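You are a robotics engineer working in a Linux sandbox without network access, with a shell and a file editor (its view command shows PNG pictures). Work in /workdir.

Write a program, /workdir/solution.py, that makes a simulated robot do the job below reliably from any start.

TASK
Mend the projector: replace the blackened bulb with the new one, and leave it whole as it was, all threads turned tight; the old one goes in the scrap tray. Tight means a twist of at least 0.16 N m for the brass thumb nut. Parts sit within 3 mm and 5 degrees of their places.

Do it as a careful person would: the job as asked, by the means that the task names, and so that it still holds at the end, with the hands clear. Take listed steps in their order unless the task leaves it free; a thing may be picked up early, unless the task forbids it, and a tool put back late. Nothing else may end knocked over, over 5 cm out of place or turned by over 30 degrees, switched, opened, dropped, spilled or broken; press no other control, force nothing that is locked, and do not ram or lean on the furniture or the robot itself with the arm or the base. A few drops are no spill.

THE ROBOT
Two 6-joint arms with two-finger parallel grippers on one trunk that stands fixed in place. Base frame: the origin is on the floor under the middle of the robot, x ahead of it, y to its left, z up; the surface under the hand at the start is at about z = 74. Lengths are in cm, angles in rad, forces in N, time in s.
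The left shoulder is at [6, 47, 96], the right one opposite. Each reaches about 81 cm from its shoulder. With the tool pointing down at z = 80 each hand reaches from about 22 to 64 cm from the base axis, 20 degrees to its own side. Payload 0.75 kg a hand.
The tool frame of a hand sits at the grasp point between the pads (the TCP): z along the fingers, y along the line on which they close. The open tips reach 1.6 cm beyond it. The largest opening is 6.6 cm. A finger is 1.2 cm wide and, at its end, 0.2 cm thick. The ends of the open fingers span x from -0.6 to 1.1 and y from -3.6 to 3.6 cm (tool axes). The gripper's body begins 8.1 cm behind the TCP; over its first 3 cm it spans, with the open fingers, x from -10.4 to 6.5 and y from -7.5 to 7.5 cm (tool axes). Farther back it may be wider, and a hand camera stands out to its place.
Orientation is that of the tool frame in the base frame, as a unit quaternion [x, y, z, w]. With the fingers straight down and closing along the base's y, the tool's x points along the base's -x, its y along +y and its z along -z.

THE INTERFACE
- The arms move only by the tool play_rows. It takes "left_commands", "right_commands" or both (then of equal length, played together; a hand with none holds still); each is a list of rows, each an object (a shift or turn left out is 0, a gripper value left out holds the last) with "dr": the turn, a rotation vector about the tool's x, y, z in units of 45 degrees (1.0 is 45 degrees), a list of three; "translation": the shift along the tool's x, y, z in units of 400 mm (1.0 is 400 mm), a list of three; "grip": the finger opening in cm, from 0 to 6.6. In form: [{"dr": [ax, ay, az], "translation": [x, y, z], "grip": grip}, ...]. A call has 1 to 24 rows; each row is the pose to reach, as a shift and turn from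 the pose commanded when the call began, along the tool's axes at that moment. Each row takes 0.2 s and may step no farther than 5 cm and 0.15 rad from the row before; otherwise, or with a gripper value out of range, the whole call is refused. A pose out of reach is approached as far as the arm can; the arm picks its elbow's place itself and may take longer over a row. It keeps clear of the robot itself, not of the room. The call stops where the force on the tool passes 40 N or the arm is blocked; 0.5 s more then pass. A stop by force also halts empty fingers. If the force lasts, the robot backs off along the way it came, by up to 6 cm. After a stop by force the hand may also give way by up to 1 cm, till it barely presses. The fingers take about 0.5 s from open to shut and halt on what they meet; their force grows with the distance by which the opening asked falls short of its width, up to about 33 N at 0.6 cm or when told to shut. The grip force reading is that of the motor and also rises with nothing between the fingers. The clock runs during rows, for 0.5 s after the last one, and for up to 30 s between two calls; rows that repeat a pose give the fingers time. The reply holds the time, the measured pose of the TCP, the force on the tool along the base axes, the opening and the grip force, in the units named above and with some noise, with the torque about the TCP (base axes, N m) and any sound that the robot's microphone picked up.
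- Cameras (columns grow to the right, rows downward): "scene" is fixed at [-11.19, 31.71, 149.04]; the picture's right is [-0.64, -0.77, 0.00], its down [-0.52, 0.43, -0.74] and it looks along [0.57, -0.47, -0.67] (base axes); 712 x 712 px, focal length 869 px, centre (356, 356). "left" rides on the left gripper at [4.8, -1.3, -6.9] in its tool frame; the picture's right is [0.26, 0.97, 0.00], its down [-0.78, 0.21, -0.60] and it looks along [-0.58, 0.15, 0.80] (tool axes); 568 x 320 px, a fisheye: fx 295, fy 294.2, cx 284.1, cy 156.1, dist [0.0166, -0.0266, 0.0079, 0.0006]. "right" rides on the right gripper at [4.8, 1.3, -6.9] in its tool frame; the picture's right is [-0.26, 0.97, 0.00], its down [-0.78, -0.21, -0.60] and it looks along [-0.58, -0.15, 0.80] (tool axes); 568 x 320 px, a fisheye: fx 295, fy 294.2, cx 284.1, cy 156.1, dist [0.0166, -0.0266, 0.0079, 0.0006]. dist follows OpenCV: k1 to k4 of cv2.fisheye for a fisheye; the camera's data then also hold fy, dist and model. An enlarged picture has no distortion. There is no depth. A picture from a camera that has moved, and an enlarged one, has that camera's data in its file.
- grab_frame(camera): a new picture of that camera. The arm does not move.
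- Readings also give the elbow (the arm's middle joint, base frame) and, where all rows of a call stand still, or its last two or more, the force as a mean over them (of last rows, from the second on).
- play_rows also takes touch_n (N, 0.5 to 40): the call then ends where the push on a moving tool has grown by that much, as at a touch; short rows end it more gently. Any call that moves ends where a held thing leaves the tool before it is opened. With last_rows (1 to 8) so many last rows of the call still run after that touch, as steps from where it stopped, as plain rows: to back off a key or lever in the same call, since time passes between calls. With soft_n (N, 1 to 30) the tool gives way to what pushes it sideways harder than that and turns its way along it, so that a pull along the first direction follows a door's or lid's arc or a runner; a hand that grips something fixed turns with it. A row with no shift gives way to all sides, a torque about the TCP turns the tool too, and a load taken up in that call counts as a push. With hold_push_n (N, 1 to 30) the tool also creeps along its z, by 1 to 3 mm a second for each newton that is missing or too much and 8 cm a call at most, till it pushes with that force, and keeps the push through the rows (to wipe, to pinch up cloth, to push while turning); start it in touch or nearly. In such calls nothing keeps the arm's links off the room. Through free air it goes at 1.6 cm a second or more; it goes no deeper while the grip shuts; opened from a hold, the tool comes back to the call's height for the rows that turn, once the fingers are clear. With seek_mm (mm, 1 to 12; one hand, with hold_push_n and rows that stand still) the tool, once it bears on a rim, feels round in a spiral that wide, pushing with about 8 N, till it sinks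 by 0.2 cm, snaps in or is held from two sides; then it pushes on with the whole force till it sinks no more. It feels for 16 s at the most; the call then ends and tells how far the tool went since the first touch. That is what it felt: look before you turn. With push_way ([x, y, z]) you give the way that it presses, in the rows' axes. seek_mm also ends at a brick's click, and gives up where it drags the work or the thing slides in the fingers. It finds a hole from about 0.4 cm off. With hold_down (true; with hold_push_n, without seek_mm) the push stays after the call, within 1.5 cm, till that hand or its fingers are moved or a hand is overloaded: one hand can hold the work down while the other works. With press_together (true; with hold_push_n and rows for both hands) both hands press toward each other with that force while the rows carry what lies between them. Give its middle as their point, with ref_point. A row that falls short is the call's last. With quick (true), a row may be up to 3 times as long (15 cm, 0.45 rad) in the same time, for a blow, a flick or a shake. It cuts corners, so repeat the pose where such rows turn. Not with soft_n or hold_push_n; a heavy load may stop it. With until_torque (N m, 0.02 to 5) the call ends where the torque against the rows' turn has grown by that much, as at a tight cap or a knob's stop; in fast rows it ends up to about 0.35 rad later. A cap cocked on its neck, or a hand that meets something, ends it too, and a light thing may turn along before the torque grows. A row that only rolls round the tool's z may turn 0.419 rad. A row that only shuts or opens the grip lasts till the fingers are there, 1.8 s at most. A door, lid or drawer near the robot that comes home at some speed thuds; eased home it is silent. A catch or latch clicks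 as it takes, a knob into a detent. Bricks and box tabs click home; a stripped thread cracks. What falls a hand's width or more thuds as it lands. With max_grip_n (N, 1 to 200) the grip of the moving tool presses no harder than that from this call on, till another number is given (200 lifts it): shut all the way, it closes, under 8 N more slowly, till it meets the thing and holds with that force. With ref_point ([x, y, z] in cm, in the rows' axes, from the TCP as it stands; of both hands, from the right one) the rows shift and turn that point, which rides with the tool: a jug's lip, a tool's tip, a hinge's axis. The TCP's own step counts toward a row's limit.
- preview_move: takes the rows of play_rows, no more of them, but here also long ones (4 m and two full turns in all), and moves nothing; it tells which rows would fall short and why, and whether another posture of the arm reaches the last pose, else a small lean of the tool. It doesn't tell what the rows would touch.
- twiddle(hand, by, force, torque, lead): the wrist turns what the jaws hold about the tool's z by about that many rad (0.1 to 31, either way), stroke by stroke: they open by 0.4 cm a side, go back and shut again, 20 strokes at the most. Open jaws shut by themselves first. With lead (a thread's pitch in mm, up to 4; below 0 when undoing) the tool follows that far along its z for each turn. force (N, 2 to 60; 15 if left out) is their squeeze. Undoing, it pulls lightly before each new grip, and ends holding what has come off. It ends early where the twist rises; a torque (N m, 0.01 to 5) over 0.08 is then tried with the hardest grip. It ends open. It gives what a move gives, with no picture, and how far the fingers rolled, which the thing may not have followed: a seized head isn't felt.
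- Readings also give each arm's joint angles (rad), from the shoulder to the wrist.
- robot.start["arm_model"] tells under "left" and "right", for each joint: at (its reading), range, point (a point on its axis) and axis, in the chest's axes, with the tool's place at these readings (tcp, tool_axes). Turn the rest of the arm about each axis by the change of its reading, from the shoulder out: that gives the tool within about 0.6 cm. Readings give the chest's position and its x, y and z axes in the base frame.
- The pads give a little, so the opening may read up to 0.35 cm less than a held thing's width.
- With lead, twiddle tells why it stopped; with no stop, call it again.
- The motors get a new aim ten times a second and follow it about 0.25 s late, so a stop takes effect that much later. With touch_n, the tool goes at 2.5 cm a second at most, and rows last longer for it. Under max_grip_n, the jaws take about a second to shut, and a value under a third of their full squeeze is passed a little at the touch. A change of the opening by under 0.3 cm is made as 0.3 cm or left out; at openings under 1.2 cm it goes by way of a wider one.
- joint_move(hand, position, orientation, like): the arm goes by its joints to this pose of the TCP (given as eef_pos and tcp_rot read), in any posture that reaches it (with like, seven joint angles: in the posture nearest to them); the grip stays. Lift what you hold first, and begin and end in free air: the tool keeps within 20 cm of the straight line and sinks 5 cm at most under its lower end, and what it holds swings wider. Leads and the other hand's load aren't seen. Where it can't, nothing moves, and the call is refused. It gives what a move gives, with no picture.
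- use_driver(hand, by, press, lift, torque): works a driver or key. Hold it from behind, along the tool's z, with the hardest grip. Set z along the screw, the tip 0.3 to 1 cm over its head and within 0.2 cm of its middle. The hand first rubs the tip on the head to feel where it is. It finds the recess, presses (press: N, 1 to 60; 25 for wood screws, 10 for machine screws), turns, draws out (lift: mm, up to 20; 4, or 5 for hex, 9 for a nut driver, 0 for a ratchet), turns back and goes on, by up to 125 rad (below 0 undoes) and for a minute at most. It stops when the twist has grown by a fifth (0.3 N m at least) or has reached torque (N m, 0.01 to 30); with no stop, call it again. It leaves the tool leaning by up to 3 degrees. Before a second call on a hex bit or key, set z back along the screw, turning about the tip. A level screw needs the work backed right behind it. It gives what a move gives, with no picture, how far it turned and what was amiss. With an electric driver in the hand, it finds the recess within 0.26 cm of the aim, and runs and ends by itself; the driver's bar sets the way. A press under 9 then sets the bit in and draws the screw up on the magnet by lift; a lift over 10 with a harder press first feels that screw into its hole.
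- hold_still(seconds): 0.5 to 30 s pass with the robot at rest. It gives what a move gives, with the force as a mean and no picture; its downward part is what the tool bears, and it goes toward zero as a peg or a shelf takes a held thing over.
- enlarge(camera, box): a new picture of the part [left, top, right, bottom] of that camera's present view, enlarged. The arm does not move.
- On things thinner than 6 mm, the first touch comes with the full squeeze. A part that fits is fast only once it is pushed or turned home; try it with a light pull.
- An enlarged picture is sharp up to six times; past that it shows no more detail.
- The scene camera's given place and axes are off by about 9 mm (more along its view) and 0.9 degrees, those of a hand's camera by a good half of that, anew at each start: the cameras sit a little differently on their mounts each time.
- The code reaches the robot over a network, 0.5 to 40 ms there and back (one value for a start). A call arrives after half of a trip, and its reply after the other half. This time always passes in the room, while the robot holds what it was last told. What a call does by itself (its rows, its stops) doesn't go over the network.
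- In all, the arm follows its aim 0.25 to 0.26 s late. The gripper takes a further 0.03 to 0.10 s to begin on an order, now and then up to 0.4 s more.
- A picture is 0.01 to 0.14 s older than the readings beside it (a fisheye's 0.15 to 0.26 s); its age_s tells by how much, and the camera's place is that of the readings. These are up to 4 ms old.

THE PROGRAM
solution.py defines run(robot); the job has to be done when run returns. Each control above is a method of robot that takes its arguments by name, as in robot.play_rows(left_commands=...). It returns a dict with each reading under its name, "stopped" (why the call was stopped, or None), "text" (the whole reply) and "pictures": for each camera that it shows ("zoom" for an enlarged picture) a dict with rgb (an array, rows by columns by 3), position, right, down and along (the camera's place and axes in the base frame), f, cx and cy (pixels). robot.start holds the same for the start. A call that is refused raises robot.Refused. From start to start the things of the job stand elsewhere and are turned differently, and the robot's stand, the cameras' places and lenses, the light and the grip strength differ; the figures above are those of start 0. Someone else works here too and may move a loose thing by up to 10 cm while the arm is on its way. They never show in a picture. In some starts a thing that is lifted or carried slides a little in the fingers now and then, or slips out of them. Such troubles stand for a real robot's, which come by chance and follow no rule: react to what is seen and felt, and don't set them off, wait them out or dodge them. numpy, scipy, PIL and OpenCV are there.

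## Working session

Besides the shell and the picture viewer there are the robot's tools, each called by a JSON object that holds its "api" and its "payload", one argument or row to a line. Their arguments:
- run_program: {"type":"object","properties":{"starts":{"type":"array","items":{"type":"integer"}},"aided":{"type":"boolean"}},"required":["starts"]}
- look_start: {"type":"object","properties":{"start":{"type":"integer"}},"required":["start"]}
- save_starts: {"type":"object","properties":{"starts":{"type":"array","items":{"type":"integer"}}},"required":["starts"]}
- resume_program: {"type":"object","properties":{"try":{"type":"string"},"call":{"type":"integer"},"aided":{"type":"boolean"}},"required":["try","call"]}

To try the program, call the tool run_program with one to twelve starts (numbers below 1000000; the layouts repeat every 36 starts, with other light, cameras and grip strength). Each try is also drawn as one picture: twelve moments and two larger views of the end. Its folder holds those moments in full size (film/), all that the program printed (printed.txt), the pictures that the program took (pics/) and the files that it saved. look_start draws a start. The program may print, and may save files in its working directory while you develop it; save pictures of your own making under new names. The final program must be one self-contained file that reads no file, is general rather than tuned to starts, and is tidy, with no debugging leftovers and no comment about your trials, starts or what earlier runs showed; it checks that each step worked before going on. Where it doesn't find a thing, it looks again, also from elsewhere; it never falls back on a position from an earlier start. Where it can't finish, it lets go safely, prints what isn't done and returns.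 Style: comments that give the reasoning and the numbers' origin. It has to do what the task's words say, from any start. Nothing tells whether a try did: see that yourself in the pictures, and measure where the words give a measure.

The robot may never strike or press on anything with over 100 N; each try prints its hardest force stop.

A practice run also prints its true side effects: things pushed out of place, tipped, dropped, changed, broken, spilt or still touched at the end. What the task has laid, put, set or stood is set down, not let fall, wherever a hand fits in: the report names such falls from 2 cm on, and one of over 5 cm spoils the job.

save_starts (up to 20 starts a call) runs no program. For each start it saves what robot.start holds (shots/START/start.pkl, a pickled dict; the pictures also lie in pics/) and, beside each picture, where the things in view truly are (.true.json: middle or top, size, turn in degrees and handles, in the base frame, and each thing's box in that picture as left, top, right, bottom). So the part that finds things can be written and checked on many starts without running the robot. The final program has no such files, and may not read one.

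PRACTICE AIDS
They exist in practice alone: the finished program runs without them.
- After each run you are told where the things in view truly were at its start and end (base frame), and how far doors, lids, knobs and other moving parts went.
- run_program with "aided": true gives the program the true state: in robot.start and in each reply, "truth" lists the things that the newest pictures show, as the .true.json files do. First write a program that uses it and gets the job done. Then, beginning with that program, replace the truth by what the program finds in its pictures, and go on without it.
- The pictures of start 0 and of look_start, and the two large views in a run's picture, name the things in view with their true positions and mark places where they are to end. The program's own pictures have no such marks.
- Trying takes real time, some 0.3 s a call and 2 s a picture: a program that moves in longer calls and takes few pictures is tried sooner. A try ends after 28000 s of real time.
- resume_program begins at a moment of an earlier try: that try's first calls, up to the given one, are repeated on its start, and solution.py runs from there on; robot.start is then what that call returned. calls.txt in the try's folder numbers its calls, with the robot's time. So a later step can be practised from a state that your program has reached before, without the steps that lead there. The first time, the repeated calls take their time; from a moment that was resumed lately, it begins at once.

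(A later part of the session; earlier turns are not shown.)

```bash
cd /workdir; ls; ls runs | tail -20; for s in 1 6 18 20; do echo "=== $s"; cat runs/014_start$s/trace.txt | cut -c1-220; done
```

```text
dev
pics
runs
shots
solution.py
src
start0
tab.py
002_start1
004_start22
005_start0
006_start0
006_start8
007_start0
008_start0
009_start0
010_start0
011_start0
012_start0
013_start0
014_start1
014_start18
014_start20
014_start6
=== 1
[0 0s] ===== 0 find the projector
[6 11s] mount left True [ 4.54 -1.87 -6.23]
[7 11s] camera 1.9s None
[9 15s] camera 1.7s (214, 226, array([ 6.14,  9.23, -0.16]), array([-5.12,  0.39,  3.24]))
[10 19s] travel left [ -2.24   5.8  102.2 ] q [ 0.91  0.37  1.17 -0.09  1.64 -0.01] err [ 0.09  0.21 -0.14] 0.0s
[11 19s] camera 0.3s (221, 239, array([0.14, 0.82, 0.67]), array([-0.22, -0.37,  1.01]))
[12 23s] travel left [-2.24  2.49 99.2 ] q [ 0.97  0.49  1.11 -0.07  1.59  1.14] err [-0.11 -0.06  0.08] 0.0s
[13 23s] camera 0.3s (230, 241, array([-0.01, -0.04, -0.13]), array([ 0.73, -0.11,  0.08]))
[14 26s] travel left [-3.88 -1.68 97.47] q [ 1.2   0.68  0.91 -0.49  1.7   2.38] err [ 0.07  0.06 -0.02] 0.0s
[15 26s] camera 0.3s (222, 243, array([-0.16, -0.04, -0.28]), array([ 0.69,  0.49, -0.95]))
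[17 35s] travel left [ 4.22  7.53 97.38] q [ 0.63  0.59  1.09  0.35  1.63 -1.46] err [ 0.01 -0.14 -0.65] 0.1s
[18 35s] camera 0.3s (204, 216, array([-0.24,  0.15, -0.18]), array([ 0.48, -0.3 ,  0.54]))
[19 39s] travel left [ 1.44  3.08 97.2 ] q [ 0.9   0.55  1.06 -0.07  1.55 -2.23] err [-0.21  0.02  0.17] 0.0s
[20 39s] camera 0.3s (204, 233, array([0.06, 0.15, 0.03]), array([0.11, 0.05, 0.49]))
[20 39s] calibrated left True [-0.39 -0.9   0.86  4.01 -1.53  1.78  0.34 -0.37 -0.18] [-36.41  -4.83  -0.01] resid [0.75, 0.31, 0.08, 0.04, 0.16, 0.13]
[22 46s] travel left [-10.05  43.85 106.03] q [-0.07 -0.48  2.04 -0.06  1.62 -0.11] err [-0.13 -0.07 -0.06] 0.0s
[24 52s] travel right [ -3.01  -2.43 101.17] q [ 1.08  0.65  0.78 -0.01  1.52  0.01] err [-0.32  0.21 -0.21] 0.0s
[28 54s] mount right False [ 4.8   1.25 -6.93]
[29 58s] travel right [-0.12 -1.52 98.41] q [ 1.03  0.64  0.93  0.01  1.27 -1.18] err [-0.28 -0.01 -0.81] 0.0s
[33 60s] mount right True [ 5.27  1.5  -7.57]
[34 60s] camera 0.9s (222, 250, array([-0.64, -0.51,  0.21]), array([ 4.  ,  2.27, -0.77]))
[35 65s] travel right [ 4.19 -1.72 97.29] q [ 0.81  0.84  0.65  0.47  1.42 -2.58] err [0.   0.03 0.65] 0.0s
[36 65s] camera 0.3s (185, 193, array([-0.14, -0.31, -0.18]), array([ 0.51, -0.61, -0.63]))
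[38 73s] travel right [-7.4   2.4  96.28] q [ 1.35  0.73  0.92 -0.63  1.31  1.62] err [-0.2   0.03 -0.56] 0.1s
[39 73s] camera 0.3s (183, 222, array([ 0.02,  0.16, -0.07]), array([-0.67, -0.32, -0.1 ]))
[40 77s] travel right [-2.29  1.45 96.84] q [ 1.1   0.66  0.95 -0.08  1.15  2.24] err [ 0.01 -0.08  0.06] 0.0s
[41 77s] camera 0.3s (236, 245, array([ 0.13, -0.03,  0.07]), array([-0.01,  0.48,  0.71]))
[43 84s] travel right [-7.65 -0.32 99.8 ] q [ 1.36  0.7   0.85 -0.66  1.51 -0.11] err [0.08 0.01 0.37] 0.0s
[44 84s] camera 0.3s (190, 206, array([ 0.09, -0.09, -0.14]), array([ 0.48,  0.09, -0.13]))
[45 88s] travel right [ -3.1   -3.2  103.23] q [1.01 0.72 0.64 0.12 1.65 0.48] err [-0.12  0.1  -1.19] 0.0s
[46 88s] camera 0.3s (238, 255, array([ 0.03,  0.  , -0.2 ]), array([-0.04, -0.26,  0.68]))
[46 88s] calibrated right True [-0.23  0.25 -0.48  3.8  -1.74 -1.08  0.24 -0.56  0.16] [-37.47  -5.44   0.42] resid [0.09, 0.15, 0.11, 0.11, 0.11, 0.16]
[46 88s] ===== 1 find the tray and the new bulb
[47 91s] travel right [ -3.19 -14.25  92.  ] q [ 0.95  0.47  1.38 -0.07  1.32  0.02] err [0.22 0.18 0.32] 0.0s
[48 91s]  match tray OK 40 40 1.00 d [-0.25 -0.07 -0.06] [-0.02  0.02  9.07] TRUE [  0.  -17.9  76.1] y-90 t0 err [-0.25 -0.17 -0.06]
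[48 91s]  match tray NO 23 53 0.42 d [-0.13  0.11  0.01] [-0.03 -0.01  0.11] TRUE [  0.  -17.9  76.1] y-90 t0 err [1.71 1.85 0.01]
[48 91s]  match tray OK 24 42 0.54 d [-0.11 -0.25 -0.  ] [-0.03  0.01  0.11] TRUE [  0.  -17.9  76.1] y-90 t0 err [ 1.73 -2.19 -0.  ]
[48 91s]  match tray OK 23 43 0.55 d [ 0.1  -0.24 -0.  ] [-0.01  0.   -0.32] TRUE [  0.  -17.9  76.1] y-90 t0 err [ 1.72 -2.18 -0.  ]
[48 91s]  match tray NO 23 53 0.43 d [ 0.08  0.32 -0.01] [-0.03 -0.01  0.87] TRUE [  0.  -17.9  76.1] y-90 t0 err [ 1.7   1.84 -0.01]
[48 91s]  match tray NO 20 35 0.47 d [-0.53  0.14 -0.01] [-0.01 -0.01 13.7 ] TRUE [  0.  -17.9  76.1] y-90 t0 err [13.09 10.97 -1.01]
[48 91s] search tray True [  0. -10.  75.] 0.9s [ -0.25 -18.07  74.94] rot [-0.01  0.03 90.07]
[49 94s] travel right [ -3.19 -14.25  93.25] q [ 0.95  0.45  1.38 -0.07  1.34  0.02] err [0.08 0.02 0.12] 0.0s
[50 94s]  match new bulb OK 24 42 0.81 d [ 0.15 -0.24 -0.01] [-0.01  0.    2.38] TRUE [ -8.3 -12.3  76.3] y-7 t90 err [-0.27 -0.14 -0.06]
[50 94s]  match new bulb OK 24 43 0.79 d [ 0.2  -0.28 -0.01] [-0.01  0.    3.53] TRUE [ -8.3 -12.3  76.3] y-7 t90 err [-0.22 -0.14 -0.06]
[50 94s]  match new bulb NO 12 47 0.30 d [-0.18 -0.28 -0.01] [-0.    0.    2.27] TRUE [ -8.3 -12.3  76.3] y-7 t90 err [14.68 13.66 -0.06]
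[50 94s]  match new bulb NO 22 76 0.39 d [-0.09 -0.02  0.01] [-0.  0.  8.] TRUE [ -8.3 -12.3  76.3] y-7 t90 err [11.49 -6.8   0.36]
[50 94s]  match new bulb NO 23 76 0.40 d [-0.42  0.12 -0.01] [-0.   -0.    0.42] TRUE [ -8.3 -12.3  76.3] y-7 t90 err [11.52 -4.5   0.34]
[50 94s]  match new bulb OK 22 41 0.78 d [-0.46  0.11 -0.01] [-0.01  0.   -6.82] TRUE [ -8.3 -12.3  76.3] y-7 t90 err [-0.16 -0.15 -0.06]
[50 94s] search new bulb False [  0. -10.  75.] 2.9s 
[51 100s] travel right [  3.63 -13.88  93.25] q [ 0.86  0.62  1.06 -0.07  1.49 -1.47] err [-0.05  0.14  0.98] 0.0s
[52 100s]  match new bulb NO 21 38 0.39 d [-0.06  0.17  0.01] [ 0.    0.   -4.53] TRUE [ -8.3 -12.3  76.3] y-7 t90 err [11.88 12.31 -0.04]
[52 100s]  match new bulb NO 21 38 0.39 d [-0.05  0.21  0.01] [ 0.    0.   -4.41] TRUE [ -8.3 -12.3  76.3] y-7 t90 err [11.89 12.31 -0.04]
[52 100s]  match new bulb NO 23 52 0.16 d [ 0.32 -0.07  0.  ] [-0.   -0.   -4.17] TRUE [ -8.3 -12.3  76.3] y-7 t90 err [ 1.7  -7.57 -0.05]
[52 100s]  match new bulb NO 15 15 0.95 d [-0.07  0.03 -0.  ] [ 0.   -0.    0.51] TRUE [ -8.3 -12.3  76.3] y-7 t90 err [11.87 14.69 -0.05]
[52 100s]  match new bulb NO 10 54 0.30 d [0.09 0.1  0.01] [-0.   -0.    2.91] TRUE [ -8.3 -12.3  76.3] y-7 t90 err [ 1.47 15.12 -0.04]
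[52 100s]  match new bulb NO 23 52 0.16 d [0.32 0.33 0.  ] [-0.   -0.   -4.17] TRUE [ -8.3 -12.3  76.3] y-7 t90 err [ 1.7  -7.57 -0.05]
[52 100s] search new bulb False [  0. -10.  75.] 2.6s 
[54 109s] travel right [-4.74 -7.6  93.25] q [ 1.05  0.63  1.07 -0.07  1.49  1.51] err [ 0.02 -0.16 -0.13] 0.0s
[55 109s]  match new bulb OK 46 74 0.71 d [0.4  0.02 0.02] [ 0.01 -0.    6.59] TRUE [ -8.3 -12.3  76.3] y-7 t90 err [-0.02  0.12 -0.03]
[55 109s]  match new bulb OK 47 74 0.70 d [ 0.4  -0.02  0.03] [ 0.02 -0.    6.35] TRUE [ -8.3 -12.3  76.3] y-7 t90 err [-0.02  0.12 -0.02]
[55 109s]  match new bulb OK 46 74 0.71 d [ 0.04 -0.02  0.02] [ 0.01 -0.   -6.9 ] TRUE [ -8.3 -12.3  76.3] y-7 t90 err [-0.02  0.12 -0.03]
[55 109s]  match new bulb OK 48 72 0.71 d [0.02 0.03 0.02] [ 0.01 -0.   -6.56] TRUE [ -8.3 -12.3  76.3] y-7 t90 err [-0.04  0.13 -0.03]
[55 109s]  match new bulb NO 18 78 0.62 d [-0.07 -0.11 -0.  ] [-0.    0.    7.66] TRUE [ -8.3 -12.3  76.3] y-7 t90 err [-0.49  0.03 -0.05]
[55 109s]  match new bulb NO 33 76 0.43 d [ 0.18 -0.05  0.01] [ 0.01 -0.    3.53] TRUE [ -8.3 -12.3  76.3] y-7 t90 err [-0.24 -1.75 -0.04]
[55 109s] search new bulb True [  0. -10.  75.] 3.0s [ -8.34 -12.17  76.27] rot [ 74.09  66.06 -74.08]
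=== 6
[0 0s] ===== 0 find the projector
[6 10s] mount left True [ 4.3  -1.24 -6.8 ]
[7 10s] camera 1.8s (202, 216, array([ 1.18,  7.59, -0.29]), array([-2.26, -1.66,  0.4 ]))
[8 15s] travel left [ -3.7    7.99 101.17] q [ 0.94  0.55  0.93 -0.02  1.5   0.01] err [0.04 0.01 0.22] 0.0s
[9 15s] camera 0.3s (204, 215, array([-0.27,  0.26,  0.12]), array([-0.61, -0.59,  0.48]))
[10 19s] travel left [-3.46  4.23 98.78] q [ 0.97  0.75  0.67 -0.01  1.57  1.15] err [ 0.01 -0.06  0.05] 0.0s
[11 19s] camera 0.3s (233, 236, array([ 0.06, -0.31,  0.02]), array([1.04, 0.04, 0.38]))
[12 23s] travel left [-5.59  0.62 97.47] q [ 1.19  0.84  0.63 -0.5   1.54  2.46] err [-0.02 -0.12 -0.08] 0.0s
[13 23s] camera 0.3s (215, 220, array([ 0.1 , -0.17,  0.05]), array([ 0.65,  0.35, -0.19]))
[15 31s] travel left [ 2.9   9.39 96.68] q [ 0.66  0.72  0.91  0.5   1.42 -1.54] err [-0.02  0.08 -1.1 ] 0.1s
[16 31s] camera 0.3s (194, 227, array([-0.3 ,  0.04,  0.05]), array([ 0.57, -0.67,  0.58]))
[17 35s] travel left [-0.06  5.06 97.06] q [ 0.91  0.66  0.9   0.01  1.31 -2.22] err [-0.    0.05  0.26] 0.0s
[18 35s] camera 0.3s (209, 224, array([ 0.01, -0.07, -0.04]), array([0.43, 0.24, 0.31]))
[18 35s] calibrated left True [ 0.22 -0.69  0.12 -0.3  -2.4   0.66  0.24  0.09  0.06] [-42.98   4.77  -0.09] resid [0.41, 0.36, 0.04, 0.08, 0.17, 0.06]
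[20 42s] travel left [-15.4   53.34 105.68] q [-0.08 -0.5   2.04  0.02  1.64 -0.09] err [-0.22 -0.16  0.25] 0.0s
[21 47s] travel right [ -3.12  -0.82 101.75] q [ 0.89  0.6   0.83 -0.01  1.62  0.01] err [-0.07 -0.12 -0.15] 0.0s
[25 50s] mount right True [ 4.4   1.48 -6.72]
[26 50s] camera 0.8s (217, 242, array([ 1.14, -0.12, -0.04]), array([2.87, 0.81, 0.75]))
[27 55s] travel right [ 0.43  0.13 99.04] q [ 0.88  0.74  0.67 -0.04  1.65 -1.17] err [-0.02  0.29  0.01] 0.0s
[28 55s] camera 0.3s (200, 259, array([-0.26,  0.48,  0.58]), array([-2.31, -0.18, -1.06]))
[29 59s] travel right [ 4.44 -0.96 97.56] q [ 0.63  0.78  0.73  0.46  1.56 -2.5 ] err [0.13 0.02 0.14] 0.0s
[30 59s] camera 0.3s (182, 207, array([-0.12, -0.59, -0.22]), array([ 1.26, -0.49, -0.93]))
[32 67s] travel right [-5.84  5.58 97.24] q [ 1.17  0.83  0.64 -0.48  1.69  1.4 ] err [-0.12  0.11 -0.12] 0.1s
[33 67s] camera 0.2s None
[34 71s] travel right [-1.45  3.11 97.2 ] q [ 0.92  0.65  0.94 -0.03  1.37  2.24] err [-0.01 -0.07 -0.96] 0.0s
[35 71s] camera 0.3s (166, 219, array([-0.11, -1.21,  0.19]), array([ 1.25, -0.25,  0.31]))
[37 78s] travel right [ -6.59   2.7  100.96] q [ 1.19  0.71  0.76 -0.56  1.73 -0.27] err [-0.05 -0.16  0.02] 0.1s
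[38 78s] camera 0.3s (199, 214, array([ 0.27, -0.01, -0.23]), array([0.35, 0.9 , 0.07]))
[39 82s] travel right [ -3.08  -1.48 103.87] q [0.83 0.57 0.82 0.15 1.68 0.47] err [0.06 0.01 0.08] 0.0s
[40 82s] camera 0.3s (202, 255, array([ 0.2 , -0.02,  0.22]), array([-0.22,  0.11,  0.38]))
[40 82s] calibrated right True [-0.06 -0.62  0.32  1.72 -1.5  -0.35  0.4  -0.07  0.19] [-42.28   4.36   0.27] resid [0.38, 0.43, 0.23, 0.82, 0.26, 0.17]
[40 82s] ===== 1 find the tray and the new bulb
[41 85s] travel right [ -3.96 -13.54  92.  ] q [ 0.74  0.32  1.61 -0.03  1.23  0.01] err [-0.19 -0.04  0.37] 0.0s
[42 85s]  match tray OK 43 44 0.99 d [-0.24 -0.1  -0.12] [0.01 0.02 8.74] TRUE [  0.  -17.9  76.1] y-90 t0 err [-0.24 -0.2  -0.12]
[42 85s]  match tray NO 23 58 0.41 d [ 0.07  0.31 -0.01] [-0.02 -0.01  0.21] TRUE [  0.  -17.9  76.1] y-90 t0 err [ 1.69  1.83 -0.01]
[42 85s]  match tray NO 23 58 0.41 d [-0.15  0.31 -0.01] [-0.02 -0.01  0.08] TRUE [  0.  -17.9  76.1] y-90 t0 err [ 1.69  1.83 -0.01]
[42 85s]  match tray NO 23 58 0.40 d [ 0.07  0.09 -0.01] [-0.02 -0.01  0.24] TRUE [  0.  -17.9  76.1] y-90 t0 err [ 1.69  1.83 -0.01]
[42 85s]  match tray NO 23 58 0.41 d [-0.14  0.09 -0.01] [-0.02 -0.01  0.22] TRUE [  0.  -17.9  76.1] y-90 t0 err [ 1.7   1.83 -0.01]
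[42 85s]  match tray OK 24 45 0.97 d [-0.3   0.27 -0.03] [ 0.02  0.01 -8.59] TRUE [  0.  -17.9  76.1] y-90 t0 err [-0.3  -0.37 -0.03]
[42 85s] search tray True [  0. -10.  75.] 1.1s [ -0.24 -18.1   74.88] rot [ 0.03  0.01 89.74]
[43 88s] travel right [ -3.96 -13.54  93.25] q [ 0.74  0.32  1.59 -0.03  1.26  0.01] err [-0.08 -0.08 -0.19] 0.0s
[44 88s]  match new bulb NO 30 63 0.71 d [-0.14 -0.29 -0.01] [ 0.   -0.   -3.55] TRUE [-5.  -8.2 76.2] y-38 t90 err [-0.22 -0.29  0.04]
[44 88s]  match new bulb NO 31 64 0.72 d [-0.09 -0.36 -0.  ] [ 0.  -0.  -4.8] TRUE [-5.  -8.2 76.2] y-38 t90 err [-0.17 -0.32  0.05]
[44 88s]  match new bulb NO 7 38 0.34 d [0.1  0.45 0.  ] [ 0.   -0.    0.75] TRUE [-5.  -8.2 76.2] y-38 t90 err [10.54  8.09  0.05]
[44 88s]  match new bulb NO 9 49 0.30 d [-0.06 -0.13 -0.01] [-0.    0.   -3.32] TRUE [-5.  -8.2 76.2] y-38 t90 err [11.86  9.35  0.04]
[44 88s]  match new bulb NO 28 64 0.72 d [-0.44  0.05 -0.02] [-0.   0.   8.8] TRUE [-5.  -8.2 76.2] y-38 t90 err [-0.16 -0.31  0.03]
[44 88s]  match new bulb NO 24 77 0.37 d [-0.14  0.08  0.  ] [-0.   0.   8.7] TRUE [-5.  -8.2 76.2] y-38 t90 err [  8.14 -10.8    0.45]
[44 88s] search new bulb False [  0. -10.  75.] 3.0s 
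[45 95s] travel right [  2.8  -14.51  93.25] q [ 0.63  0.46  1.35 -0.03  1.34 -1.5 ] err [-0.05 -0.02  0.11] 0.0s
[46 95s]  match new bulb OK 42 55 0.69 d [-0.01 -0.13 -0.04] [-0.02  0.01 -2.06] TRUE [-5.  -8.2 76.2] y-38 t90 err [-0.09 -0.49  0.01]
[46 95s]  match new bulb OK 39 54 0.69 d [-0.04 -0.06 -0.04] [-0.01  0.01  7.64] TRUE [-5.  -8.2 76.2] y-38 t90 err [-0.12 -0.42  0.01]
[46 95s]  match new bulb NO 31 77 0.36 d [ 0.29 -0.28 -0.03] [ -0.     0.   -10.34] TRUE [-5.  -8.2 76.2] y-38 t90 err [0.93 0.84 0.02]
[46 95s]  match new bulb NO 18 49 0.36 d [ 0.18 -0.12  0.  ] [-0.    0.   -1.08] TRUE [-5.  -8.2 76.2] y-38 t90 err [-1.74 -5.92  0.05]
[46 95s]  match new bulb NO 21 39 0.43 d [0.12 0.16 0.01] [ 0.    0.   -4.38] TRUE [-5.  -8.2 76.2] y-38 t90 err [8.76 8.16 0.06]
[46 95s]  match new bulb NO 31 76 0.36 d [-0.04  0.04 -0.01] [-0.    0.    1.86] TRUE [-5.  -8.2 76.2] y-38 t90 err [0.96 0.8  0.04]
[46 95s] search new bulb True [  0. -10.  75.] 2.9s [-5.09 -8.69 76.21] rot [-40.54  83.24  40.53]
=== 18
[0 0s] ===== 0 find the projector
[6 11s] mount left True [ 4.56 -1.53 -6.62]
[7 11s] camera 1.8s (139, 158, array([-8.62, -7.05, -0.38]), array([ 1.93, -2.25, -1.39]))
[8 16s] travel left [ -3.99   5.9  101.75] q [0.62 0.52 0.96 0.05 1.57 0.02] err [ 0.05  0.01 -0.13] 0.0s
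[9 16s] camera 0.3s (217, 231, array([-0.29, -0.02,  0.06]), array([-0.86, -0.54,  0.06]))
[10 19s] travel left [-2.86  2.52 99.04] q [0.66 0.68 0.78 0.04 1.59 1.18] err [0.11 0.12 0.07] 0.0s
[11 19s] camera 0.3s (212, 230, array([ 0.03, -0.46, -0.07]), array([ 1.29, -0.27,  0.25]))
[12 23s] travel left [-3.9  -1.5  97.56] q [ 0.88  0.75  0.78 -0.42  1.55  2.47] err [-0.07 -0.08 -0.08] 0.0s
[13 23s] camera 0.3s (226, 255, array([ 0.17, -0.14,  0.05]), array([0.42, 0.26, 0.17]))
[15 31s] travel left [ 2.15  9.01 97.24] q [ 0.35  0.77  0.74  0.51  1.65 -1.38] err [-0.05  0.02 -0.07] 0.1s
[16 31s] camera 0.3s (198, 241, array([-0.1 , -0.33,  0.12]), array([1.69, 0.21, 0.95]))
[17 35s] travel left [ 0.69  3.96 97.24] q [ 0.59  0.76  0.7   0.06  1.58 -2.22] err [ 0.14  0.04 -0.45] 0.0s
[18 35s] camera 0.3s (194, 241, array([-0.07,  0.11, -0.25]), array([-0.35,  0.45,  0.94]))
[18 35s] calibrated left True [ 0.41 -1.5   0.95 -3.48 -0.5   0.57  0.47  0.21 -0.06] [-52.78 -10.02  -0.2 ] resid [0.31, 0.41, 0.06, 0.1, 0.17, 0.22]
[20 42s] travel left [-24.48  37.61 105.82] q [-0.09 -0.49  2.04  0.07  1.6  -0.09] err [-0.37  0.03  0.  ] 0.0s
[22 48s] travel right [-6.48 -5.32 97.61] q [ 0.92  0.7   0.92 -0.01  0.91  0.01] err [-0.47  0.18 -0.26] 0.1s
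[26 51s] mount right False [ 4.83  1.24 -6.92]
[27 54s] travel right [-2.91 -4.13 95.98] q [ 0.87  0.79  0.86  0.03  0.76 -1.18] err [-0.16  0.14 -0.1 ] 0.0s
[31 57s] mount right False [ 4.83  1.24 -6.92]
[33 63s] travel right [-8.96  1.45 93.95] q [ 1.16  0.95  0.71 -0.8   0.93  1.89] err [ 0.03 -0.05  0.03] 0.1s
[37 65s] mount right True [ 4.73  1.19 -6.8 ]
[38 65s] camera 0.8s None
[39 70s] travel right [-4.25 -0.53 95.17] q [ 0.93  0.85  0.86 -0.02  0.62  2.22] err [-0.28  0.04 -1.74] 0.0s
[40 70s] camera 0.7s (175, 199, array([ 0.54,  0.3 , -0.39]), array([-1.36, -1.76,  1.58]))
[42 77s] travel right [-10.26  -2.31  96.15] q [ 1.18  0.79  0.9  -0.8   1.06  0.25] err [-0.06 -0.18 -0.1 ] 0.0s
[43 77s] camera 0.3s (177, 184, array([0.22, 0.38, 0.32]), array([ 1.19, -0.58, -1.19]))
[44 81s] travel right [ -6.24  -5.96 100.4 ] q [0.84 0.76 0.69 0.27 1.2  0.37] err [-0.01 -0.06  0.05] 0.0s
[45 81s] camera 0.3s (211, 234, array([ 0.  ,  0.39, -0.24]), array([-0.85, -0.26, -1.15]))
[46 86s] travel right [-4.25 -4.75 99.38] q [ 0.94  0.67  0.95 -0.23  0.79 -1.44] err [0.15 0.1  0.12] 0.0s
[47 86s] camera 0.3s (223, 261, array([-0.16,  0.05, -0.06]), array([ 0.37,  0.76, -0.54]))
[49 94s] travel right [-5.38 -3.95 99.43] q [0.81 0.69 0.92 0.5  0.86 1.27] err [-0.08  0.09  0.32] 0.0s
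[50 94s] camera 0.3s (209, 229, array([0.19, 0.3 , 0.46]), array([-1.23,  0.58,  0.14]))
[50 94s] calibrated right True [ 0.23  0.69 -0.4  -3.16  0.43  1.39 -0.3  -0.09  0.21] [-52.35 -10.79   0.13] resid [0.35, 0.22, 0.27, 0.16, 0.45]
[50 94s] ===== 1 find the tray and the new bulb
[52 100s] travel right [-24.15 -58.11 106.31] q [-0.1  -0.52  2.06  0.08  1.57 -0.12] err [-0.13 -0.13  0.17] 0.0s
[53 106s] travel left [-7.7  -7.02 90.78] q [0.85 0.72 1.   0.04 1.22 0.77] err [-0.29 -0.42  0.14] 0.0s
[54 106s]  match tray OK 27 41 0.95 d [-0.01 -0.    0.  ] [ 0.   -0.01 -7.72] TRUE [  2.5 -19.2  76.1] y33 t0 err [ 0.41 -0.42  0.  ]
[54 106s]  match tray OK 27 41 0.95 d [-0.01  0.21  0.  ] [ 0.   -0.01 -7.73] TRUE [  2.5 -19.2  76.1] y33 t0 err [ 0.41 -0.43  0.  ]
[54 106s]  match tray NO 19 41 0.90 d [0.38 0.1  0.  ] [0.   0.   9.02] TRUE [  2.5 -19.2  76.1] y33 t0 err [ 0.26 -0.54  0.  ]
[54 106s]  match tray NO 20 41 0.93 d [ 0.37 -0.12  0.  ] [-0.    0.01  9.23] TRUE [  2.5 -19.2  76.1] y33 t0 err [ 0.25 -0.54  0.  ]
[54 106s]  match tray NO 14 43 0.63 d [ 1.11 -0.43  0.  ] [ 0.    0.   -7.94] TRUE [  2.5 -19.2  76.1] y33 t0 err [-1.39  2.39  0.  ]
[54 106s]  match tray NO 18 41 0.90 d [ 0.6  -0.15  0.01] [0.   0.03 9.23] TRUE [  2.5 -19.2  76.1] y33 t0 err [ 0.26 -0.57  0.01]
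[54 106s] search tray True [  0. -10.  75.] 0.9s [  2.91 -19.63  75.  ] rot [ 0.   -0.01 32.77]
[55 110s] travel left [-9.16 -0.64 88.32] q [ 0.78  0.41  1.74  0.06  0.49 -0.  ] err [-0.18 -0.08 -0.69] 0.0s
[56 110s]  match new bulb NO 33 76 0.53 d [ 0.11  0.11 -0.05] [-0.   -0.    8.31] TRUE [-0.9 -5.8 76.2] y-91 t90 err [-0.07 -0.09  0.  ]
[56 110s]  match new bulb NO 24 77 0.64 d [ 0.08 -0.41 -0.02] [ 0.    0.01 -3.61] TRUE [-0.9 -5.8 76.2] y-91 t90 err [-0.1  -0.25  0.03]
[56 110s]  match new bulb NO 18 77 0.50 d [ 0.07 -0.02 -0.01] [ 0.   -0.    0.31] TRUE [-0.9 -5.8 76.2] y-91 t90 err [-3.75 -2.38  0.04]
[56 110s]  match new bulb NO 19 77 0.50 d [ 0.29 -0.06 -0.02] [-0.01  0.    3.67] TRUE [-0.9 -5.8 76.2] y-91 t90 err [-3.53 -2.46  0.03]
[56 110s]  match new bulb NO 16 46 0.58 d [-0.18  0.17 -0.01] [-0.    0.    7.77] TRUE [-0.9 -5.8 76.2] y-91 t90 err [-1.08  2.53  0.04]
[56 110s]  match new bulb NO 26 66 0.50 d [ 0.09 -0.13 -0.04] [ 0.01 -0.    5.49] TRUE [-0.9 -5.8 76.2] y-91 t90 err [ 6.07 -6.53  0.01]
[56 110s] search new bulb False [  0. -10.  75.] 2.7s 
[57 116s] travel left [ -6.84 -10.49  92.69] q [0.87 0.89 0.61 0.04 1.44 1.48] err [-0.    0.02  0.04] 0.0s
[58 116s]  match new bulb NO 35 76 0.69 d [-0.31 -0.04 -0.04] [-0.    0.02  3.2 ] TRUE [-0.9 -5.8 76.2] y-91 t90 err [-0.49  0.12  0.01]
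[58 116s]  match new bulb NO 32 78 0.67 d [-0.31  0.15 -0.02] [0.   0.02 8.83] TRUE [-0.9 -5.8 76.2] y-91 t90 err [-0.49 -0.05  0.03]
[58 116s]  match new bulb NO 31 79 0.49 d [ 0.05 -0.18  0.01] [ 0.   -0.   -4.13] TRUE [-0.9 -5.8 76.2] y-91 t90 err [-3.41 -3.3   0.06]
[58 116s]  match new bulb NO 34 76 0.70 d [-0.29 -0.39 -0.03] [ -0.     0.02 -10.19] TRUE [-0.9 -5.8 76.2] y-91 t90 err [-0.47  0.13  0.02]
[58 116s]  match new bulb NO 24 79 0.54 d [0.42 0.08 0.01] [-0.  0.  9.] TRUE [-0.9 -5.8 76.2] y-91 t90 err [-3.4  -3.04  0.06]
[58 116s]  match new bulb NO 19 50 0.45 d [-0.38 -0.13  0.01] [-0.01  0.    1.98] TRUE [-0.9 -5.8 76.2] y-91 t90 err [-2.76  3.31  0.06]
[58 116s] search new bulb False [  0. -10.  75.] 2.9s 
[59 124s] travel left [-9.16 -0.64 88.32] q [ 0.77  0.38  1.75  0.06  0.48 -0.02] err [-0.08  0.16  0.19] 0.0s
[60 124s]  match new bulb NO 28 77 0.57 d [-0.2   0.12 -0.03] [-0.   -0.    5.77] TRUE [-0.9 -5.8 76.2] y-91 t90 err [-0.38 -0.08  0.02]
[60 124s]  match new bulb NO 19 77 0.47 d [ 0.15 -0.15 -0.01] [-0.    0.    6.43] TRUE [-0.9 -5.8 76.2] y-91 t90 err [-4.39 -2.15  0.04]
[60 124s]  match new bulb NO 30 77 0.53 d [ 0.03  0.06 -0.02] [-0.    0.02 -2.26] TRUE [-0.9 -5.8 76.2] y-91 t90 err [-0.51  0.22  0.03]
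[60 124s]  match new bulb NO 12 43 0.52 d [-1.   -0.45 -0.02] [ 0.01 -0.   -3.36] TRUE [-0.9 -5.8 76.2] y-91 t90 err [-2.3   3.35  0.03]
[60 124s]  match new bulb NO 20 51 0.46 d [ 0.18  0.06 -0.02] [-0.01  0.    7.97] TRUE [-0.9 -5.8 76.2] y-91 t90 err [ 5.44 -6.3   0.03]
[60 124s]  match new bulb NO 20 51 0.46 d [ 0.18  0.11 -0.02] [-0.01  0.    7.94] TRUE [-0.9 -5.8 76.2] y-91 t90 err [ 5.44 -6.29  0.03]
[60 124s] search new bulb False [  0. -10.  75.] 2.9s 
[61 129s] travel left [-12.46  -1.97  93.25] q [ 0.84  0.58  1.14  0.06  1.42 -0.01] err [-0.01  0.09 -0.2 ] 0.0s
[62 129s]  match new bulb OK 46 77 0.85 d [ 0.06 -0.15 -0.04] [ 0.    0.03 -3.98] TRUE [-0.9 -5.8 76.2] y-91 t90 err [-0.4   0.01  0.01]
[62 129s]  match new bulb OK 50 76 0.84 d [ 0.03  0.17 -0.06] [0.   0.05 8.14] TRUE [-0.9 -5.8 76.2] y-91 t90 err [-0.43 -0.03 -0.01]
[62 129s]  match new bulb NO 16 40 0.48 d [-0.76  0.01 -0.01] [-0.    0.    0.33] TRUE [-0.9 -5.8 76.2] y-91 t90 err [-2.3   4.17  0.04]
[62 129s]  match new bulb NO 22 76 0.48 d [-0.04 -0.2  -0.  ] [-0.    0.   -6.35] TRUE [-0.9 -5.8 76.2] y-91 t90 err [-3.78 -2.56  0.05]
[62 129s]  match new bulb NO 25 77 0.46 d [-0.57 -0.08 -0.  ] [-0.    0.   -9.17] TRUE [-0.9 -5.8 76.2] y-91 t90 err [-3.95 -2.48  0.05]
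[62 129s]  match new bulb NO 20 48 0.52 d [-0.24  0.03 -0.01] [ 0.01 -0.    1.6 ] TRUE [-0.9 -5.8 76.2] y-91 t90 err [-2.5   3.11  0.04]
[62 129s] search new bulb True [-9. -6. 75.] 2.5s [-1.33 -5.83 76.19] rot [ 0.67 90.05 -0.67]
=== 20
[0 0s] ===== 0 find the projector
[6 12s] mount left False [ 4.74 -1.3  -6.93]
[11 16s] mount left False [ 4.74 -1.3  -6.93]
[16 22s] mount left True [ 5.31 -1.49 -7.13]
[17 22s] camera 1.6s None
[19 26s] camera 1.8s (207, 220, array([ -1.89, -12.73,  -0.05]), array([-0.8 , -0.55,  2.78]))
[20 30s] travel left [ -2.7    5.37 102.2 ] q [ 0.75  0.1   1.57  0.01  1.49 -0.02] err [ 0.09 -0.15  0.02] 0.0s
[21 30s] camera 0.3s (234, 249, array([-0.03,  0.22, -0.19]), array([-0.55, -0.85, -0.49]))
[22 34s] travel left [-2.12  2.1  99.2 ] q [0.79 0.21 1.52 0.01 1.44 1.15] err [ 0.09 -0.03  0.1 ] 0.0s
[23 34s] camera 0.3s (223, 246, array([-0.03, -0.25, -0.  ]), array([ 0.88, -0.26,  0.55]))
[24 38s] travel left [-3.03 -2.27 97.47] q [ 1.06  0.38  1.4  -0.4   1.54  2.51] err [-0.04  0.13 -0.18] 0.0s
[25 38s] camera 0.3s (227, 260, array([-0.04,  0.08, -0.16]), array([ 0.07,  0.27, -0.34]))
[27 46s] travel left [ 3.42  8.16 97.38] q [ 0.4   0.31  1.5   0.43  1.51 -1.59] err [ 0.18 -0.06  0.05] 0.1s
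[28 46s] camera 0.3s (200, 225, array([-0.02, -0.17,  0.15]), array([ 0.93, -0.13, -0.18]))
[29 50s] travel left [ 1.41  3.31 97.2 ] q [ 0.71  0.27  1.51  0.02  1.39 -2.27] err [-0.12  0.16 -0.19] 0.0s
[30 50s] camera 0.3s (197, 235, array([-0.04,  0.11,  0.01]), array([-0.05,  0.21,  0.47]))
[30 50s] calibrated left True [-0.1  -0.87  0.9  -0.73 -1.65  3.    0.44 -0.15 -0.28] [-37.2  -14.43  -0.21] resid [0.1, 0.44, 0.05, 0.05, 0.08, 0.08]
[32 57s] travel left [ -9.98  32.82 106.26] q [-0.07 -0.5   2.03  0.02  1.62 -0.13] err [-0.08 -0.11  0.31] 0.1s
[34 64s] travel right [-3.73 -4.71 99.62] q [ 1.13  0.78  0.62 -0.01  1.31  0.02] err [-0.35  0.47  0.24] 0.1s
[38 67s] mount right False [ 4.8   1.25 -6.92]
[39 70s] travel right [-0.67 -3.17 97.37] q [ 1.08  0.81  0.68  0.02  1.13 -1.18] err [-0.07  0.    0.13] 0.0s
[43 73s] mount right True [ 5.15  1.67 -6.72]
[44 73s] camera 0.8s (218, 262, array([ 0.48, -0.58, -0.07]), array([-2.98, -1.56,  0.52]))
[45 78s] travel right [ 3.35 -3.68 96.23] q [ 0.87  0.87  0.74  0.75  1.01 -2.81] err [ 0.    0.01 -0.14] 0.0s
[46 78s] camera 0.3s (176, 190, array([-0.31,  0.07, -0.48]), array([-0.27, -0.02, -0.15]))
[48 86s] travel right [-7.93  0.6  95.25] q [ 1.37  0.9   0.67 -0.59  1.14  1.69] err [ 0.08 -0.21 -0.1 ] 0.1s
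[49 86s] camera 0.3s (155, 212, array([ 0.37, -0.17,  0.5 ]), array([ 0.59,  0.8 , -0.03]))
[50 90s] travel right [-2.79 -0.14 96.16] q [1.14 0.84 0.75 0.03 0.92 2.2 ] err [ 0.08  0.05 -1.4 ] 0.0s
[51 90s] camera 0.3s (189, 212, array([ 0.11,  0.01, -0.1 ]), array([-0.53,  0.32,  0.18]))
[53 97s] travel right [-8.21 -2.83 98.17] q [ 1.39  0.84  0.68 -0.61  1.3  -0.05] err [ 0.05 -0.01  0.06] 0.0s
[54 97s] camera 0.3s (192, 198, array([ 0.11,  0.08, -0.37]), array([0.09, 0.42, 0.64]))
[55 101s] travel right [ -3.75  -5.94 101.48] q [1.05 0.72 0.67 0.25 1.31 0.41] err [-0.12 -0.04  0.28] 0.0s
[56 101s] camera 0.3s (226, 252, array([ 0.17,  0.18, -0.27]), array([ 0.1 , -0.9 ,  0.64]))
[56 101s] calibrated right True [ 0.44  0.06  0.55 -3.45  1.41  0.11 -1.29  0.29  0.42] [-37.99 -14.73  -0.44] resid [0.14, 0.34, 0.35, 0.05, 0.22, 0.28]
[56 101s] ===== 1 find the tray and the new bulb
[58 109s] travel right [ -9.17 -62.76 105.25] q [-0.09 -0.51  2.04  0.08  1.56 -0.08] err [-0.41  0.1  -0.06] 0.0s
[59 114s] travel left [-5.17 -8.78 92.  ] q [1.   0.48 1.35 0.   1.33 0.72] err [ 0.24  0.01 -0.16] 0.0s
[60 114s]  match tray OK 27 40 0.88 d [ 0.3  -0.21  0.01] [-0.01 -0.01 -5.91] TRUE [  2.7 -18.9  76.1] y-84 t0 err [ 0.52 -0.39  0.01]
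[60 114s]  match tray OK 27 40 0.88 d [0.29 0.55 0.01] [-0.01 -0.01 -5.97] TRUE [  2.7 -18.9  76.1] y-84 t0 err [ 0.51 -0.39  0.01]
[60 114s]  match tray NO 11 40 0.79 d [ 0.19  0.4  -0.01] [ 0.01 -0.    8.37] TRUE [  2.7 -18.9  76.1] y-84 t0 err [ 0.41 -0.32 -0.01]
[60 114s]  match tray NO 11 40 0.79 d [ 0.19  0.62 -0.01] [ 0.   -0.    8.39] TRUE [  2.7 -18.9  76.1] y-84 t0 err [ 0.41 -0.32 -0.01]
[60 114s]  match tray OK 28 40 0.88 d [ 1.05 -0.21  0.01] [-0.01 -0.01 -5.98] TRUE [  2.7 -18.9  76.1] y-84 t0 err [ 0.51 -0.39  0.01]
[60 114s]  match tray OK 23 34 0.74 d [-0.18 -0.01 -0.01] [-0.01 -0.02  5.92] TRUE [  2.7 -18.9  76.1] y-84 t0 err [-1.26 -2.57 -0.01]
[60 114s] search tray True [  0. -10.  75.] 0.9s [  3.21 -19.29  75.01] rot [-0.02  0.   95.27]
[61 116s] travel left [-5.17 -8.78 93.25] q [1.   0.48 1.34 0.01 1.36 0.72] err [-0.13  0.31 -0.99] 0.0s
[62 116s]  match new bulb OK 46 77 0.70 d [-0.7  -0.15 -0.01] [ 0.    0.03 -3.72] TRUE [10.5 -6.2 76. ] y-35 t107 err [-0.28  0.05 -0.15]
[62 116s]  match new bulb OK 45 77 0.69 d [-0.69  0.21 -0.02] [0.01 0.05 5.61] TRUE [10.5 -6.2 76. ] y-35 t107 err [-0.27  0.05 -0.17]
[62 116s]  match new bulb NO 29 66 0.51 d [ 0.01  0.25 -0.01] [-0.02 -0.01  4.13] TRUE [10.5 -6.2 76. ] y-35 t107 err [-2.85  3.01  0.24]
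[62 116s]  match new bulb NO 24 65 0.61 d [0.11 0.06 0.01] [ 0.    0.   -0.33] TRUE [10.5 -6.2 76. ] y-35 t107 err [-3.47  2.82  0.26]
[62 116s]  match new bulb NO 21 63 0.55 d [0.32 0.34 0.02] [-0.01 -0.01 -7.55] TRUE [10.5 -6.2 76. ] y-35 t107 err [-3.62  2.7   0.27]
[62 116s]  match new bulb NO 21 63 0.55 d [ 0.32 -0.06  0.02] [-0.01 -0.01 -7.55] TRUE [10.5 -6.2 76. ] y-35 t107 err [-3.62  2.7   0.27]
[62 116s] search new bulb True [  0. -10.  75.] 2.7s [10.22 -6.15 75.85] rot [  3.4  104.77  -2.62]
```

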